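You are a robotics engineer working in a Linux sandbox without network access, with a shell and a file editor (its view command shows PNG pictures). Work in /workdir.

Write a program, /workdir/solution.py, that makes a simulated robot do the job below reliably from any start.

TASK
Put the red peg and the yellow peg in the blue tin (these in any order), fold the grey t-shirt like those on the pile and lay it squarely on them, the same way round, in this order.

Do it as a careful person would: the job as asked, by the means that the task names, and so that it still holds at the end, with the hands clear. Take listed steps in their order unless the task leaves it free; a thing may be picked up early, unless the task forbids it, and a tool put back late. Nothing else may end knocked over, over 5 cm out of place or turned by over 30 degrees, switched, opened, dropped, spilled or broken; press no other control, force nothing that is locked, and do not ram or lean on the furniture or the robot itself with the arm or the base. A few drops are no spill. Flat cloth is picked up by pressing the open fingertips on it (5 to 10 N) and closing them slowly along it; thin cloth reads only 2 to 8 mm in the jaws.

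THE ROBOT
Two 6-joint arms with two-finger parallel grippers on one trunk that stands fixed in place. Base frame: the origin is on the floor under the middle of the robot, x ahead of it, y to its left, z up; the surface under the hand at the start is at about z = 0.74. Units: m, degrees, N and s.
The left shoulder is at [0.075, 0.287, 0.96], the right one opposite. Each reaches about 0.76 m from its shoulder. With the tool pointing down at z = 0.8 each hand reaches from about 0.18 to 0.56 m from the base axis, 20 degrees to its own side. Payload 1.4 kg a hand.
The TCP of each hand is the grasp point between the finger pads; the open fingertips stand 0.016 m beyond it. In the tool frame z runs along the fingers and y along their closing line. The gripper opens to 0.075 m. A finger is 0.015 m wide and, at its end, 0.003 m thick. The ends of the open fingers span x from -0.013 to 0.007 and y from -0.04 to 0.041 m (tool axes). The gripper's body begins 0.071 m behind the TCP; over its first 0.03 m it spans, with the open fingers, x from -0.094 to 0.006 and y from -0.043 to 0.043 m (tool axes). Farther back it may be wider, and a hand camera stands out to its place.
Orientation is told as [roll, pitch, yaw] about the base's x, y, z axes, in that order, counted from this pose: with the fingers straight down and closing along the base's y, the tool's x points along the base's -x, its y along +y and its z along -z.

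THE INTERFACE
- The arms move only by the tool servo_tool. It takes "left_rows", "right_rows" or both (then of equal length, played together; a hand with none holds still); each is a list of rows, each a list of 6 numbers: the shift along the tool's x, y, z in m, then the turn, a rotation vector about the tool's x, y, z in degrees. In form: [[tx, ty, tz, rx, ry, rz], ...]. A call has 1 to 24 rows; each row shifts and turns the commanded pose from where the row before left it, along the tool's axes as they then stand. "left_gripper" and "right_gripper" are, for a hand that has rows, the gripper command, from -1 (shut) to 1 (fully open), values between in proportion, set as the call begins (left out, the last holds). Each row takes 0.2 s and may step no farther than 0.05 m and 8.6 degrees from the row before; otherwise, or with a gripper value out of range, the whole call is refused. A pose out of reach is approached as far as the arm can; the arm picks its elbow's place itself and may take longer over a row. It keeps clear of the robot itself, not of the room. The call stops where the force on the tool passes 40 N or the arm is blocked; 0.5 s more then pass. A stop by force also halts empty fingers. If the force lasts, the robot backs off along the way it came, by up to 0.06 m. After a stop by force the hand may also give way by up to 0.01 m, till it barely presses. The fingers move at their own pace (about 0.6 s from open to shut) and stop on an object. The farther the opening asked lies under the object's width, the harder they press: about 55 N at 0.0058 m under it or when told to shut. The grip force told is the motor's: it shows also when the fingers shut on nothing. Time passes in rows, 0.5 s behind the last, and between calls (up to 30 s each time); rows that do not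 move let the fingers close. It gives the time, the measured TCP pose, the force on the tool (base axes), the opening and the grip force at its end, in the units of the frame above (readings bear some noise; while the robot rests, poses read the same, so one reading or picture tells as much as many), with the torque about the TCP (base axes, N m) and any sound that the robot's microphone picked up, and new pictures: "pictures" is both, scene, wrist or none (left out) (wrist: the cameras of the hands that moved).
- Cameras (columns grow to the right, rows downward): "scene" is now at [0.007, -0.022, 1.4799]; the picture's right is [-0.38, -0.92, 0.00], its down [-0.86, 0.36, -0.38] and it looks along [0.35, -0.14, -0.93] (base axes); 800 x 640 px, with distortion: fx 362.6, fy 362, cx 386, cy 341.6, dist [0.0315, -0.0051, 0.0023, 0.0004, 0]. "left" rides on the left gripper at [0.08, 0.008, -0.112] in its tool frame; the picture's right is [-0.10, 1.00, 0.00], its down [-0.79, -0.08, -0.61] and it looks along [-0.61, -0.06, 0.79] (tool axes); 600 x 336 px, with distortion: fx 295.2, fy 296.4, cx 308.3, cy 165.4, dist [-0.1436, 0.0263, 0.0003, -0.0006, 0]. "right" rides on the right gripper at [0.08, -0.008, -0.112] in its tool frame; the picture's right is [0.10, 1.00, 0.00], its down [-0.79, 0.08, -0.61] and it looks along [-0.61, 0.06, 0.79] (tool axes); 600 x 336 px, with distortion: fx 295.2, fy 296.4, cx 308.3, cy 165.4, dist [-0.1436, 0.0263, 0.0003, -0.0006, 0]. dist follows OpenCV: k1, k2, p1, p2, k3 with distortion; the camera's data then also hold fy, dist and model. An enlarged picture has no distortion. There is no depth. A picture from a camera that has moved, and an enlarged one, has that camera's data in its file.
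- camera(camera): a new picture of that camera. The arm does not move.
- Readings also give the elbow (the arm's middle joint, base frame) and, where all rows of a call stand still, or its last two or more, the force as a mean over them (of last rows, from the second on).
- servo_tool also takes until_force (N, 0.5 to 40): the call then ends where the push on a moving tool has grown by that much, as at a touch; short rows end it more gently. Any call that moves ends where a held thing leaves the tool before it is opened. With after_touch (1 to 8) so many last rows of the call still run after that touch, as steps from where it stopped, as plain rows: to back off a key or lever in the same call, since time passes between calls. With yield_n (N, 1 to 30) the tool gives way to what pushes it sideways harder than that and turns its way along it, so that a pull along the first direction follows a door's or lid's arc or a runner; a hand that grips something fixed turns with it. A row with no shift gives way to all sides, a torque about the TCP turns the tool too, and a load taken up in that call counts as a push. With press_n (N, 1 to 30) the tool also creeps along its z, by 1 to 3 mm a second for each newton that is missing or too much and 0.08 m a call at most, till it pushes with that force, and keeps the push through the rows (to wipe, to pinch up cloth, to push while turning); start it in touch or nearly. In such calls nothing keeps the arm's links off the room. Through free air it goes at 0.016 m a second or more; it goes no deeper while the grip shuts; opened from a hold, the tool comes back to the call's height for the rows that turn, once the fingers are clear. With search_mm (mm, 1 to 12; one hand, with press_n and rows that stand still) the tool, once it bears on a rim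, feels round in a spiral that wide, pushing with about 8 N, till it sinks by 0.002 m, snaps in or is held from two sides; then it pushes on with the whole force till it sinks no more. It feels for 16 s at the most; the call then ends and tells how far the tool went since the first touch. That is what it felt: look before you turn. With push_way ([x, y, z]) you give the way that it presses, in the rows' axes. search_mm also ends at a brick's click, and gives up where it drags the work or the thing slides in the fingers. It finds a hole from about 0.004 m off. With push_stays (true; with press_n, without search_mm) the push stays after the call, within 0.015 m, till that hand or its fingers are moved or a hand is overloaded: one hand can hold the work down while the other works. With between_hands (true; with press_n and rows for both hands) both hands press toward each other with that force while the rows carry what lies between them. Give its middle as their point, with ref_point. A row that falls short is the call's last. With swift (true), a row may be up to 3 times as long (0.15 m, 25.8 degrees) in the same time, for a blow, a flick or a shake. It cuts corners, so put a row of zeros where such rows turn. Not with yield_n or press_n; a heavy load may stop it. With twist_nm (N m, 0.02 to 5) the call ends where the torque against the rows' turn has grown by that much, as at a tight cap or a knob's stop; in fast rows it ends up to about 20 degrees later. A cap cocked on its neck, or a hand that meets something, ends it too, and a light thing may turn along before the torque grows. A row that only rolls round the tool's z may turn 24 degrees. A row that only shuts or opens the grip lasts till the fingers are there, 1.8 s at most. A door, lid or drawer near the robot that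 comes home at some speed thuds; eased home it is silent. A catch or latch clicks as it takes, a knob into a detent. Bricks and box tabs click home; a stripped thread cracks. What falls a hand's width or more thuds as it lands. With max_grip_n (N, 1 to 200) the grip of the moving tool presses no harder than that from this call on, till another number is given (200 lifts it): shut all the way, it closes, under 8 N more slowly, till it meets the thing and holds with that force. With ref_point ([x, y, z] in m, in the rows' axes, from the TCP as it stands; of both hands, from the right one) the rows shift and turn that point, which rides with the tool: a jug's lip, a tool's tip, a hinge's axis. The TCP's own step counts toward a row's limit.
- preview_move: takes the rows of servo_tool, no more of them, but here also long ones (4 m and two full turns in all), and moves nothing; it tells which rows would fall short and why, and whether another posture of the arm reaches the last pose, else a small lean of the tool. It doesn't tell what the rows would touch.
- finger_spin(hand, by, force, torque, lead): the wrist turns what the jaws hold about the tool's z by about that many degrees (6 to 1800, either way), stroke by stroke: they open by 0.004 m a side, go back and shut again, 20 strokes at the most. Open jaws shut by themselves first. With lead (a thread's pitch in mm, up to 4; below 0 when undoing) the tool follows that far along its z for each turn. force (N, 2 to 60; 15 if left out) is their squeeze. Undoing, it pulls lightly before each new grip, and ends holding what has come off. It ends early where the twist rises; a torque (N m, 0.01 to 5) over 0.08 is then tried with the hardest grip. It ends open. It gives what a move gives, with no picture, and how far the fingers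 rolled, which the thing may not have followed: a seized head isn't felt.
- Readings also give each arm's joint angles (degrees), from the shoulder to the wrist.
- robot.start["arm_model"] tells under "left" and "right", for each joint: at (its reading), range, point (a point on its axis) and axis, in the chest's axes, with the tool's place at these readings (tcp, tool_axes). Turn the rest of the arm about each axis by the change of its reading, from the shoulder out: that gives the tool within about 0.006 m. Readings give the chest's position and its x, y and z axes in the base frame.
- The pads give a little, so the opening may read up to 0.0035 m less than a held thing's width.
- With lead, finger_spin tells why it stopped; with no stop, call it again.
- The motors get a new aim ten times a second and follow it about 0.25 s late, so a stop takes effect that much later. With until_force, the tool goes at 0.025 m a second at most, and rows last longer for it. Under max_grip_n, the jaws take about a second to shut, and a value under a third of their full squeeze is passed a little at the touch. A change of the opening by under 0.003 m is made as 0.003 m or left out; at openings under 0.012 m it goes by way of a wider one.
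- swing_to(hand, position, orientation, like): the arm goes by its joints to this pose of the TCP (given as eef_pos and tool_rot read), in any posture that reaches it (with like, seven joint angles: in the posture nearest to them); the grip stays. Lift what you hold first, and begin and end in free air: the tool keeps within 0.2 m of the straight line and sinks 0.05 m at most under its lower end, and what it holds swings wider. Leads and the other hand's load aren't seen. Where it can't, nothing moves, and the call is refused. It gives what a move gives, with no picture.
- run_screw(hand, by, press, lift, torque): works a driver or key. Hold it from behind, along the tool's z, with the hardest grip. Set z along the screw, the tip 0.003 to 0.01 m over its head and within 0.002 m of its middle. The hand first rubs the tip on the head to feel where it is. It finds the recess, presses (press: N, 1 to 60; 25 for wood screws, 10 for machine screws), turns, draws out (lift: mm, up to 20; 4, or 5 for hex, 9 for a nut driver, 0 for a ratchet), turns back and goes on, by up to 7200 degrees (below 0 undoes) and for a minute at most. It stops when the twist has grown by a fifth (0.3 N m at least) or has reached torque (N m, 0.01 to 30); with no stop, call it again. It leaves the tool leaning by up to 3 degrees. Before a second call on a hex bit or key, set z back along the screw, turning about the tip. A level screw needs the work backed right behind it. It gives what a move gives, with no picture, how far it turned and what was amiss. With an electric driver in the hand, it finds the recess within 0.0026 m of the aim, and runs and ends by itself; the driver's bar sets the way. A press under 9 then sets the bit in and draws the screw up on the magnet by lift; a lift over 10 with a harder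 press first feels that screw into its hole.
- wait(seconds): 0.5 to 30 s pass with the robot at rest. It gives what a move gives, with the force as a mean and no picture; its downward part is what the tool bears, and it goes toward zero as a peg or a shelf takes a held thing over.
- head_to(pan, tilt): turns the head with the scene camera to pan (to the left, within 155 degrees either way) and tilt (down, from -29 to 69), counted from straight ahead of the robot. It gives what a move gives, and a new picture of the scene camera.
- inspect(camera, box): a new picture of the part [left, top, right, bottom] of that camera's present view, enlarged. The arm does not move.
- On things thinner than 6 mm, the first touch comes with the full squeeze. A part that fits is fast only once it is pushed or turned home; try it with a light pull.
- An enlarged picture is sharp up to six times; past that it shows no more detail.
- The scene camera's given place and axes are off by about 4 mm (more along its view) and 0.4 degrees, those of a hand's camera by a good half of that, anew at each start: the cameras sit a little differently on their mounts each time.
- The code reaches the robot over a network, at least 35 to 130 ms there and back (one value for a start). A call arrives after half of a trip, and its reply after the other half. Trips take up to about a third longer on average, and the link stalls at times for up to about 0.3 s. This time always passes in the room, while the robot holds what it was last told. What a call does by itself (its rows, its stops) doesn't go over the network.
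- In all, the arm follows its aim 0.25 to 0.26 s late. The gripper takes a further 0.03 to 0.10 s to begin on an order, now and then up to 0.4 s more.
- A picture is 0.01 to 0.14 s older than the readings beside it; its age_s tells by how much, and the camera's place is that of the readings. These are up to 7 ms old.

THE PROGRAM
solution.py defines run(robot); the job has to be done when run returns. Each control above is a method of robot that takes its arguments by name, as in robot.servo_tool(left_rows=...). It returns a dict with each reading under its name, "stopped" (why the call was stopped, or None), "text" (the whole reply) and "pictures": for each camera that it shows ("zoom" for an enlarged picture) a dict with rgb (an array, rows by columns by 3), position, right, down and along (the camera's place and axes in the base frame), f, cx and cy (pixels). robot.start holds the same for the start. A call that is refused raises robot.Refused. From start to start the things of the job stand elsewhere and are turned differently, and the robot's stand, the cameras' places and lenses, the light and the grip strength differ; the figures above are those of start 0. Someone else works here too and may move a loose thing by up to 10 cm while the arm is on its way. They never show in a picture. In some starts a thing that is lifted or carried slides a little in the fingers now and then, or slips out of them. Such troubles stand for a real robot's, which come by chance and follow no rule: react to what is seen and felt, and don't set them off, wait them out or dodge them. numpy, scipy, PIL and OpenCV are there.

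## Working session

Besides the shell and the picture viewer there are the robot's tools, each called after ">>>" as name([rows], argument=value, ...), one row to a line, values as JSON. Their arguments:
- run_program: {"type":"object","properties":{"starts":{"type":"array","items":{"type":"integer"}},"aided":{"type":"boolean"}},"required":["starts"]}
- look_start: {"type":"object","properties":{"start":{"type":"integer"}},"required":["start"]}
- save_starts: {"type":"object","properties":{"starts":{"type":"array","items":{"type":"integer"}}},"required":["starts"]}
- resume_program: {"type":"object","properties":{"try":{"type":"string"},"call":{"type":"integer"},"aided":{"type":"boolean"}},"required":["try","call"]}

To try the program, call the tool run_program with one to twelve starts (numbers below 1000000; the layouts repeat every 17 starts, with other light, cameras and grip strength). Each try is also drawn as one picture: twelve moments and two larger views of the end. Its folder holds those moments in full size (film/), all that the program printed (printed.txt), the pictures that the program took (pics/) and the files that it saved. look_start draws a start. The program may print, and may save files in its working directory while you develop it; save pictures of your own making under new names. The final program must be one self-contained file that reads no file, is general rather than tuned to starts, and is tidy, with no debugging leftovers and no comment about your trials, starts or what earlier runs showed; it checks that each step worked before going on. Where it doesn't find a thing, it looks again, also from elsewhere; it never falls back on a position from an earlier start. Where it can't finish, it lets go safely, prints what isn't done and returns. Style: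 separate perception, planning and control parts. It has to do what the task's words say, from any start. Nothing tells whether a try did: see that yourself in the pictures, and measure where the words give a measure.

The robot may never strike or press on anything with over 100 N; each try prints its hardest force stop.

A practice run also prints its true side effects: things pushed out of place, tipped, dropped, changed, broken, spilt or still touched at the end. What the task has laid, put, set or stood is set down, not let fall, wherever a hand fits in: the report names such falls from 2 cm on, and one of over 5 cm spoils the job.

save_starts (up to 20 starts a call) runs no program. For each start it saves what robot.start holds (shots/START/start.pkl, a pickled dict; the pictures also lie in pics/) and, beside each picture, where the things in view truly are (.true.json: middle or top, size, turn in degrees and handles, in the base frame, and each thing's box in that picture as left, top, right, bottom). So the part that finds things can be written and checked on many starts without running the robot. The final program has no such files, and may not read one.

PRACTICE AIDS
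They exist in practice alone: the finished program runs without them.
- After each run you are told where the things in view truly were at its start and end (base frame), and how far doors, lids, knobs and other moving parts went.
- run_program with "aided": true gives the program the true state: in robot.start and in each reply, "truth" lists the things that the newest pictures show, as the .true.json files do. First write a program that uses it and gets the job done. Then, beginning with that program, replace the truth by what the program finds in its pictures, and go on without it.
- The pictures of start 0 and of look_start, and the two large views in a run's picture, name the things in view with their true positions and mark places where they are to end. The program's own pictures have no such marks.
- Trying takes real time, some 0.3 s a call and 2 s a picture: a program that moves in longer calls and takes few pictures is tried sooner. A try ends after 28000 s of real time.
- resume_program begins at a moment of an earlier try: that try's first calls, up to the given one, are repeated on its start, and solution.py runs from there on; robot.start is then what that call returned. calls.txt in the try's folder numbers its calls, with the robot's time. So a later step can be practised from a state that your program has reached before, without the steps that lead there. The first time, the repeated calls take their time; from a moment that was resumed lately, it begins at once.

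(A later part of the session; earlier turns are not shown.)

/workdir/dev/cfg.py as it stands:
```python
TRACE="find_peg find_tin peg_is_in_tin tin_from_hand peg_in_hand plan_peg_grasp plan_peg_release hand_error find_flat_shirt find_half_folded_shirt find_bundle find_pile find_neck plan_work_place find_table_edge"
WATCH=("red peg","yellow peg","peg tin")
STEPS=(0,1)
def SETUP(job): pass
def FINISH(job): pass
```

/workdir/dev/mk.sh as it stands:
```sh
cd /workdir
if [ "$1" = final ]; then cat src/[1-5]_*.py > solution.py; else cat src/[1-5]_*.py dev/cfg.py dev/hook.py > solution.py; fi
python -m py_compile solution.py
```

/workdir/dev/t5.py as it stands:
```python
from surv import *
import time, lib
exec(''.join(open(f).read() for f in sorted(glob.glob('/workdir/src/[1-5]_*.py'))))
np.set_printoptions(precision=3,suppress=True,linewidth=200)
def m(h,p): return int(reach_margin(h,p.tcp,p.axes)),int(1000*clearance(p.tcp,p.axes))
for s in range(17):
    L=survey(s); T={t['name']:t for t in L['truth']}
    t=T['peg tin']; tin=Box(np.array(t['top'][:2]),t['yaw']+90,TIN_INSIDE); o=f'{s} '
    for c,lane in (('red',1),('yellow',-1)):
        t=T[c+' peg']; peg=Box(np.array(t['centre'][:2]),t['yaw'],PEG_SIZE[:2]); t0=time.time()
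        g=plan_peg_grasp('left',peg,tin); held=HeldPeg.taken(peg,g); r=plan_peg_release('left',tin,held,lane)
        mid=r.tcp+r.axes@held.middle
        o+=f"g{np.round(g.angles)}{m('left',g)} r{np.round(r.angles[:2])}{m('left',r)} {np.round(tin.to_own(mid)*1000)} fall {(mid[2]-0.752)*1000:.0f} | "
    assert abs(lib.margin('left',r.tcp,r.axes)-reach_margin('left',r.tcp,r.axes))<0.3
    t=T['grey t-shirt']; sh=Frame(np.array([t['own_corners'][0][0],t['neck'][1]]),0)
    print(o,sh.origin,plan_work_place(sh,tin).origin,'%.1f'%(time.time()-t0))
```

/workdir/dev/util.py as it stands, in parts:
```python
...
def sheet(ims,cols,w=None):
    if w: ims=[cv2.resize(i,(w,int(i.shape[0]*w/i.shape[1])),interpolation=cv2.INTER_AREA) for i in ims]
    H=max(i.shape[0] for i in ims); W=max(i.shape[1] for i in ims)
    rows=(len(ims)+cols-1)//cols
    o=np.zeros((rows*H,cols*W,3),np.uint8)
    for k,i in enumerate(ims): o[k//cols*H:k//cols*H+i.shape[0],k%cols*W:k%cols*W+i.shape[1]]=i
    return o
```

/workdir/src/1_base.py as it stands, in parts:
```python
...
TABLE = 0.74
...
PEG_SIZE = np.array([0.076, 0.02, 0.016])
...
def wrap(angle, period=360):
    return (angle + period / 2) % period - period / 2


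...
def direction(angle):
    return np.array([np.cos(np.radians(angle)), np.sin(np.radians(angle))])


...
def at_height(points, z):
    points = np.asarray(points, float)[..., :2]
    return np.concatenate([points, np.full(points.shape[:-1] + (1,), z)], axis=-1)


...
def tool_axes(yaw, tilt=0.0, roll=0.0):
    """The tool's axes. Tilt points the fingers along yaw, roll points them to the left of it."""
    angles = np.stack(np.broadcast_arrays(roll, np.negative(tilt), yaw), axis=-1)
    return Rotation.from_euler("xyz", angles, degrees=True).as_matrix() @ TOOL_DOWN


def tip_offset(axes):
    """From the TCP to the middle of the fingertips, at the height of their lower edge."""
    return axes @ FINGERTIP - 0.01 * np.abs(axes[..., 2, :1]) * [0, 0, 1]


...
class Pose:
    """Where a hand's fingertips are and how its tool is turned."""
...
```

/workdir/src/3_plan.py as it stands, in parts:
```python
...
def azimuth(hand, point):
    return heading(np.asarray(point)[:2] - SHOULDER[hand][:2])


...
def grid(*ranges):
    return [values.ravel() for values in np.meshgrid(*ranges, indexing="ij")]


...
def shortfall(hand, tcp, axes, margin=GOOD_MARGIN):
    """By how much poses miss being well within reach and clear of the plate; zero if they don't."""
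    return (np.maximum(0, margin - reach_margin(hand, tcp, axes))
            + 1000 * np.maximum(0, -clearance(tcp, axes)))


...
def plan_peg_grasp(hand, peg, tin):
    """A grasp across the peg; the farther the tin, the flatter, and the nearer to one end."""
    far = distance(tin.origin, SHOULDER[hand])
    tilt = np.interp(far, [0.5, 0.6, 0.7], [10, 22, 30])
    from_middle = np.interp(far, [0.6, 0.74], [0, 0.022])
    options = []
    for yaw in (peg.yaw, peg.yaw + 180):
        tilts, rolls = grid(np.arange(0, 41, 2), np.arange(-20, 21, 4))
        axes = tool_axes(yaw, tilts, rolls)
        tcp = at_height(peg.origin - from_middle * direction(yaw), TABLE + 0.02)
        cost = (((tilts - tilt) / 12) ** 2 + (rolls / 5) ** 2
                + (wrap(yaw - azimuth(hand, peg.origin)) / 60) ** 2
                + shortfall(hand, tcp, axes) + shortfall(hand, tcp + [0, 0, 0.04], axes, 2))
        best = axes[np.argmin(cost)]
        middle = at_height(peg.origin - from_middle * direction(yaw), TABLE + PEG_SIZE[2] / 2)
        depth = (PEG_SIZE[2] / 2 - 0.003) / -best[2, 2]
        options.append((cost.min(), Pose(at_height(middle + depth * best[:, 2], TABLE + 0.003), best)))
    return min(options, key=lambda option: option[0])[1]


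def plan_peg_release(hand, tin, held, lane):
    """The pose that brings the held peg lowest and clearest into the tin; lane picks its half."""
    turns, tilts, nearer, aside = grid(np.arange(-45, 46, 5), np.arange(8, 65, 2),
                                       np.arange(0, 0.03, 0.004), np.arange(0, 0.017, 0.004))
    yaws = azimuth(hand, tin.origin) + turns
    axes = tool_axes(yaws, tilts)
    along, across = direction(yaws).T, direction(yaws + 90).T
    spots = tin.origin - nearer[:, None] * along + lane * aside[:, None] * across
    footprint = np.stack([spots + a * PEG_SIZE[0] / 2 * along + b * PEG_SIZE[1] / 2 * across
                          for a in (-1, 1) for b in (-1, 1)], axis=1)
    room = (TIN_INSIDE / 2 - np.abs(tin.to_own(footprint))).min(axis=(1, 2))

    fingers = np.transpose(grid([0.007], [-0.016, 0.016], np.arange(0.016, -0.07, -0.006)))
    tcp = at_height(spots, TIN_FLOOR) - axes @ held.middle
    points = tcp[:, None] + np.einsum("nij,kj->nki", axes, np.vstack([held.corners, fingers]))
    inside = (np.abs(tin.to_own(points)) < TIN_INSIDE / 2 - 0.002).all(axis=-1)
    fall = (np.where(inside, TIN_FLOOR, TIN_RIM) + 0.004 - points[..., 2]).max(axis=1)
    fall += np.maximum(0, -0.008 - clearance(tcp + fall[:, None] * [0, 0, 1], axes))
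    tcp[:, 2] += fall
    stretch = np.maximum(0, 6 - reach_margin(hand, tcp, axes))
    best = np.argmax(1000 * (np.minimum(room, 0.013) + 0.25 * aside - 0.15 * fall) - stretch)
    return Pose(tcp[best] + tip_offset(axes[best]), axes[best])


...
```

```bash
cd /workdir/src && python - <<'E'
s=open('3_plan.py').read()
a=s.index("    options = []\n    for yaw in (peg.yaw"); b=s.index("def plan_peg_release")
s=s[:a]+'''    yaws, tilts, rolls = grid((peg.yaw, peg.yaw + 180), np.arange(0, 41, 2), np.arange(-20, 21, 4))
    axes = tool_axes(yaws, tilts, rolls)
    fingers = axes[:, :, 2]
    beyond = fingers[:, :2] * (PEG_SIZE[2] / 2 - 0.003) / -fingers[:, 2:]
    tips = at_height(peg.origin - from_middle * direction(yaws).T + beyond, TABLE + 0.003)
    tcp = tips - tip_offset(axes)
    best = np.argmin(((tilts - tilt) / 12) ** 2 + (rolls / 5) ** 2
                     + (wrap(yaws - azimuth(hand, peg.origin)) / 60) ** 2
                     + shortfall(hand, tcp, axes) + shortfall(hand, tcp + [0, 0, 0.04], axes, 2))
    return Pose(tips[best], axes[best])


'''+s[b:]
open('3_plan.py','w').write(s)
E
sh ../dev/mk.sh; cd ../dev; python t5.py | cut -c1-60 | sed -n '6p;11p;13p;14p'
```

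```text
5 g[-25.   6.   0.](55, 2) r[-8. 12.](7, 84) [ 0. 16.] fall 
10 g[-33.   8.   0.](51, 2) r[-18.  24.](13, 71) [-0. 16.] f
12 g[16. 18.  0.](36, 1) r[-24.  32.](11, 52) [-0. 16.] fall
13 g[-24.  20.  -0.](35, 2) r[ 5. 36.](9, 42) [ 0. 16.] fall
```

>>> run_program(starts=[0,2,8], aided=true)

```text
start 0: the program ran to its end; ended at 66 s after 45 calls; force stops 0; side effects: none; picture: runs/026_start0/film.png
truly, at the start (base frame, m): red peg middle [0.343, 0.074, 0.748], turned -112.0 degrees; peg tin top [0.628, 0.171, 0.744], turned -102.0 degrees; yellow peg middle [0.43, 0.079, 0.748], turned -90.0 degrees; grey t-shirt middle [0.444, -0.18, 0.742], its own corners (two of the hem, then the upper outer ends) [[0.184, -0.362, 0.742], [0.184, 0.002, 0.743], [0.571, 0.095, 0.743], [0.571, -0.455, 0.743]], the middle of its top edge [0.668, -0.18, 0.742], 100% lying open; hessian middle [0.332, 0.334, 0.759], its own corners [[0.314, 0.443, 0.743], [0.346, 0.346, 0.743], [0.417, 0.236, 0.743], [0.229, 0.319, 0.743]], 35% lying open; folded grey t-shirt middle [0.317, -0.538, 0.771], turned -91.0 degrees
truly, at the end (base frame, m): red peg middle [0.638, 0.193, 0.752], turned -14.0 degrees; peg tin top [0.628, 0.171, 0.744], turned -102.0 degrees; yellow peg middle [0.636, 0.163, 0.752], turned -12.0 degrees; grey t-shirt middle [0.444, -0.18, 0.742], its own corners (two of the hem, then the upper outer ends) [[0.184, -0.362, 0.742], [0.184, 0.002, 0.743], [0.571, 0.095, 0.743], [0.571, -0.455, 0.743]], the middle of its top edge [0.668, -0.18, 0.742], 100% lying open; hessian middle [0.332, 0.334, 0.759], its own corners [[0.314, 0.443, 0.743], [0.346, 0.346, 0.743], [0.417, 0.236, 0.743], [0.229, 0.319, 0.743]], 35% lying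 open; folded grey t-shirt middle [0.317, -0.538, 0.771], turned -91.0 degrees; folded grey t-shirt middle [0.326, -0.547, 0.75], turned -93.0 degrees; short fence middle [0.53, 0.37, 0.758], turned -90.0 degrees; long fence middle [0.495, 0.635, 0.759], turned -90.0 degrees; short fence middle [0.58, 0.37, 0.758], turned -90.0 degrees; long fence middle [0.545, 0.635, 0.758], turned -90.0 degrees

start 2: the program ran to its end; ended at 61 s after 44 calls; force stops 0; side effects: none; picture: runs/026_start2/film.png
truly, at the start (base frame, m): red peg middle [0.373, 0.106, 0.748], turned -114.0 degrees; peg tin top [0.744, 0.129, 0.744], turned -102.0 degrees; yellow peg middle [0.466, 0.129, 0.748], turned -73.0 degrees; grey t-shirt middle [0.494, -0.13, 0.742], its own corners (two of the hem, then the upper outer ends) [[0.234, -0.312, 0.742], [0.234, 0.052, 0.743], [0.621, 0.145, 0.743], [0.621, -0.405, 0.743]], the middle of its top edge [0.718, -0.13, 0.742], 100% lying open; hessian middle [0.382, 0.384, 0.759], its own corners [[0.364, 0.493, 0.743], [0.396, 0.396, 0.743], [0.467, 0.286, 0.743], [0.279, 0.369, 0.743]], 35% lying open; folded grey t-shirt middle [0.404, -0.501, 0.771], turned -93.0 degrees
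truly, at the end (base frame, m): red peg middle [0.759, 0.151, 0.752], turned -12.0 degrees; peg tin top [0.746, 0.128, 0.744], turned -102.0 degrees; yellow peg middle [0.747, 0.121, 0.752], turned -16.0 degrees; grey t-shirt middle [0.494, -0.13, 0.742], its own corners (two of the hem, then the upper outer ends) [[0.234, -0.312, 0.742], [0.234, 0.052, 0.743], [0.621, 0.145, 0.743], [0.621, -0.405, 0.743]], the middle of its top edge [0.718, -0.13, 0.742], 100% lying open; hessian middle [0.382, 0.384, 0.759], its own corners [[0.364, 0.493, 0.743], [0.396, 0.396, 0.743], [0.467, 0.286, 0.743], [0.279, 0.369, 0.743]], 35% lying open; folded grey t-shirt middle [0.404, -0.501, 0.771], turned -93.0 degrees; folded grey t-shirt middle [0.413, -0.512, 0.75], turned -96.0 degrees; short fence middle [0.58, 0.42, 0.758], turned -90.0 degrees

start 8: the program ran to its end; ended at 61 s after 44 calls; force stops 0; side effects: red peg was let fall 3 cm into its place; picture: runs/026_start8/film.png
truly, at the start (base frame, m): red peg middle [0.429, 0.123, 0.748], turned -99.0 degrees; peg tin top [0.797, 0.155, 0.744], turned -57.0 degrees; yellow peg middle [0.501, 0.135, 0.748], turned -89.0 degrees; grey t-shirt middle [0.544, -0.13, 0.742], its own corners (two of the hem, then the upper outer ends) [[0.284, -0.312, 0.742], [0.284, 0.052, 0.743], [0.671, 0.145, 0.743], [0.671, -0.405, 0.743]], the middle of its top edge [0.768, -0.13, 0.742], 100% lying open; hessian middle [0.432, 0.384, 0.759], its own corners [[0.414, 0.493, 0.743], [0.446, 0.396, 0.743], [0.517, 0.286, 0.743], [0.329, 0.369, 0.743]], 35% lying open
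truly, at the end (base frame, m): red peg middle [0.799, 0.148, 0.752], turned -20.0 degrees; peg tin top [0.796, 0.155, 0.744], turned -57.0 degrees; yellow peg middle [0.769, 0.127, 0.752], turned -48.0 degrees; grey t-shirt middle [0.544, -0.13, 0.742], its own corners (two of the hem, then the upper outer ends) [[0.284, -0.312, 0.742], [0.284, 0.052, 0.743], [0.671, 0.145, 0.743], [0.671, -0.405, 0.743]], the middle of its top edge [0.768, -0.13, 0.742], 100% lying open; hessian middle [0.432, 0.384, 0.759], its own corners [[0.414, 0.493, 0.743], [0.446, 0.396, 0.743], [0.517, 0.286, 0.743], [0.329, 0.369, 0.743]], 35% lying open; folded grey t-shirt middle [0.411, -0.484, 0.771], turned -96.0 degrees; folded grey t-shirt middle [0.419, -0.498, 0.75], turned -98.0 degrees
```

```bash
cd /workdir && cat runs/026_start0/log.txt | cut -c1-200; grep -E "tin_from|in_hand|release|T " runs/026_start8/log.txt | cut -c1-220; python - <<'E'
import sys; sys.path.insert(0,'dev')
from util import *
fs=[f for s in (0,2,8) for f in sorted(glob.glob(f'runs/026_start{s}/pics/*left.png'))[1:]]
cv2.imwrite('tmp/a.png',sheet([cv2.imread(f) for f in fs],4,450))
E
```

```text
== 0 put the red peg in the tin; after call 0; tin=None shirt=None bundle=None pile=None
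  1    4.2 servo l18 [0.248 0.42  0.984] [20.  9.  0.] F[1. 0. 2.] w75.0 g0 r18 [ 0.067 -0.569  0.964] [-89.   9.  -1.] F[ 0. -2.  1.] w75.0 g0 
  2    5.4 head_ pic:scene 
      T ('red peg', [0.343, 0.074, 0.748], -112.0, 0) ('peg tin', [0.628, 0.171, 0.744], -102.0, None) ('yellow peg', [0.43, 0.079, 0.748], -90.0, 0)
   > find_tin: Box([0.6283 0.1637],-9.1,[0.104 0.094])
  3    0.0 inspe pic:zoom 
   > find_tin: Box([0.6259 0.1628],-11.1,[0.104 0.094])
  4    0.0 inspe pic:zoom 
   > peg_is_in_tin: False
  5    0.0 inspe pic:zoom 
   > find_peg: Box([0.3388 0.0689],69.9,[0.0775 0.0222])
   > plan_peg_grasp: Pose([0.3382 0.0672 0.743 ],[-110.   20.    0.])
  6   11.6 servo l24 [0.341 0.088 0.821] [-104.   19.    0.] F[-2.  1. -0.] w40.0 g0 
  7   12.6 servo l2 [0.336 0.071 0.793] [-110.   19.    0.] F[-0.  1.  1.] w40.0 g0 
  8    0.0 camer pic:left 
   > find_peg: Box([0.3391 0.0705],69.3,[0.089  0.0199])
   > plan_peg_grasp: Pose([0.3384 0.0688 0.743 ],[-111.   20.    0.])
  9   13.9 servo l3 [0.341 0.066 0.764] [-111.   20.    0.] F[-1. -1.  1.] w40.0 g0 
 10   15.3 servo l4 [0.338 0.067 0.745] [-111.   20.   -0.] F[-1.  0.  2.] w40.0 g0 P 
 11   16.4 servo l2 [0.339 0.068 0.743] [-111.   20.    0.] F[1. 0. 1.] w40.0 g0 P 
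 12   17.2 servo l1 [0.339 0.067 0.744] [-111.   20.    0.] F[ 1. -1. -2.] w40.0 g0 
 13   18.2 servo l1 [0.34  0.068 0.744] [-111.   20.    0.] F[ 0. -1. -0.] w15.9 g55 
   > plan_peg_release: Pose([0.631  0.1783 0.7495],[-9. 22.  0.])
 14   22.8 servo l19 [0.502 0.179 0.806] [-10.  10.  -1.] F[-4.  1.  0.] w15.8 g55 
 15    0.0 camer pic:left 
   > peg_in_hand: -0.003682376896675957
   > tin_from_hand: Box([0.6345 0.1762],-10.5,[0.104 0.094])
   > plan_peg_release: Pose([0.6443 0.1905 0.7508],[-12.  24.   0.])
 16   24.9 servo l6 [0.648 0.192 0.802] [-11.  25.   0.] F[-3.  0.  1.] w15.8 g55 
 17   26.3 servo l4 [0.634 0.193 0.753] [-12.  21.   0.] F[ 5. -0. -2.] w15.8 g55 
 18   27.2 servo l1 [0.645 0.191 0.76 ] [-12.  24.   0.] F[ 5. -2. -1.] w15.8 g56 
 19   28.2 servo l1 [0.646 0.191 0.76 ] [-12.  24.   0.] F[ 2. -1. -1.] w27.8 g0 
 20   29.2 servo l2 [0.643 0.192 0.811] [-13.  26.   0.] F[-0. -1. -1.] w27.8 g0 
 21   32.0 servo l11 [0.5   0.182 0.869] [-9.  9. -1.] F[ 3. -0. -0.] w27.8 g0 
 22   36.4 servo l18 [0.249 0.418 0.988] [21. 10.  1.] F[2. 1. 1.] w27.8 g0 
 23    0.0 inspe pic:zoom 
      T ('red peg', [0.638, 0.193, 0.752], -14.0, 0) ('peg tin', [0.628, 0.171, 0.744], -102.0, None) ('yellow peg', [0.43, 0.079, 0.748], -90.0, 0)
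   > find_tin: Box([0.6259 0.1628],-11.1,[0.104 0.094])
 24    0.0 inspe pic:zoom 
   > peg_is_in_tin: True
== 1 put the yellow peg in the tin; after call 24; tin=Box([0.6259 0.1628],-11.1,[0.104 0.094]) shirt=None bundle=None pile=None
 25    0.0 inspe pic:zoom 
   > find_tin: Box([0.6259 0.1629],-10.9,[0.104 0.094])
 26    0.0 inspe pic:zoom 
   > peg_is_in_tin: False
 27    0.0 inspe pic:zoom 
   > find_peg: Box([0.427  0.0722],-90.0,[0.0776 0.0287])
   > plan_peg_grasp: Pose([0.427  0.0704 0.743 ],[-90.  20.   0.])
 28   41.7 servo l18 [0.419 0.068 0.796] [-90.  20.  -1.] F[-0.  0.  2.] w39.8 g0 
 29    0.0 camer pic:left 
   > find_peg: Box([0.4293 0.0721],89.2,[0.0835 0.0213])
   > plan_peg_grasp: Pose([0.4293 0.0703 0.743 ],[-91.  20.   0.])
 30   43.0 servo l3 [0.431 0.067 0.766] [-91.  20.   0.] F[-2.  1.  0.] w39.8 g0 
 31   44.4 servo l4 [0.431 0.07  0.747] [-91.  20.   0.] F[-2.  0.  0.] w39.8 g0 P 
 32   45.4 servo l2 [0.431 0.07  0.744] [-91.  20.   0.] F[-1.  0.  1.] w39.8 g0 P 
 33   46.2 servo l1 [0.432 0.069 0.745] [-91.  20.   0.] F[-2. -0. -0.] w39.8 g0 
 34   47.2 servo l1 [0.432 0.069 0.746] [-91.  20.   0.] F[ 3. -2.  0.] w16.2 g55 
   > plan_peg_release: Pose([0.6252 0.1466 0.7505],[-14.  22.  -0.])
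 35   51.8 servo l19 [0.506 0.19  0.806] [-15.  11.  -1.] F[-3.  1. -0.] w16.1 g55 
 36    0.0 camer pic:left 
   > peg_in_hand: -0.009086810012205036
   > tin_from_hand: Box([0.6349 0.177 ],-10.0,[0.104 0.094])
   > plan_peg_release: Pose([0.6437 0.1588 0.7536],[-12.  26.  -0.])
 37   54.0 servo l6 [0.648 0.16  0.804] [-12.  27.   0.] F[-2.  0.  0.] w16.1 g55 
 38   55.4 servo l4 [0.631 0.164 0.755] [-12.  23.   0.] F[ 5. -2. -0.] w16.1 g55 
 39   56.2 servo l1 [0.648 0.16  0.769] [-12.  27.   0.] F[-4.  1.  1.] w16.1 g55 
 40   57.2 servo l1 [0.646 0.16  0.763] [-12.  27.   0.] F[ 6. -1.  0.] w28.1 g0 
 41   58.2 servo l2 [0.649 0.158 0.814] [-12.  28.  -0.] F[-1.  1. -0.] w28.1 g0 
 42   61.1 servo l11 [0.502 0.192 0.866] [-13.   8.   0.] F[ 4. -1.  1.] w28.1 g0 
 43   65.3 servo l18 [0.254 0.426 0.986] [20. 10.  0.] F[2. 1. 1.] w28.1 g0 
 44    0.0 inspe pic:zoom 
      T ('red peg', [0.638, 0.193, 0.752], -14.0, 0) ('peg tin', [0.628, 0.171, 0.744], -102.0, None) ('yellow peg', [0.636, 0.163, 0.752], -12.0, 0)
   > find_tin: Box([0.6259 0.1629],-11.1,[0.104 0.094])
 45    0.0 inspe pic:zoom 
   > peg_is_in_tin: True
== end; after call 45; tin=Box([0.6259 0.1629],-11.1,[0.104 0.094]) shirt=None bundle=None pile=None
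      T ('red peg', [0.429, 0.123, 0.748], -99.0, 0) ('peg tin', [0.797, 0.155, 0.744], -57.0, None) ('yellow peg', [0.501, 0.135, 0.748], -89.0, 0)
   > plan_peg_release: Pose([0.7816 0.1655 0.7714],[-6. 62.  0.])
   > peg_in_hand: None
   > tin_from_hand: Box([0.8063 0.1443],29.8,[0.104 0.094])
   > plan_peg_release: Pose([0.7836 0.1493 0.7765],[-2. 64.  0.])
      T ('red peg', [0.795, 0.143, 0.752], -11.0, 90) ('peg tin', [0.796, 0.155, 0.744], -57.0, None) ('yellow peg', [0.501, 0.135, 0.748], -89.0, 0)
   > plan_peg_release: Pose([0.7819 0.157  0.7714],[-6. 62.  0.])
   > peg_in_hand: None
   > tin_from_hand: Box([0.8053 0.1445],30.0,[0.104 0.094])
   > plan_peg_release: Pose([0.7824 0.1452 0.7765],[-22.  64.   0.])
      T ('red peg', [0.799, 0.148, 0.752], -20.0, 90) ('peg tin', [0.796, 0.155, 0.744], -57.0, None) ('yellow peg', [0.769, 0.127, 0.752], -48.0, 90)
```

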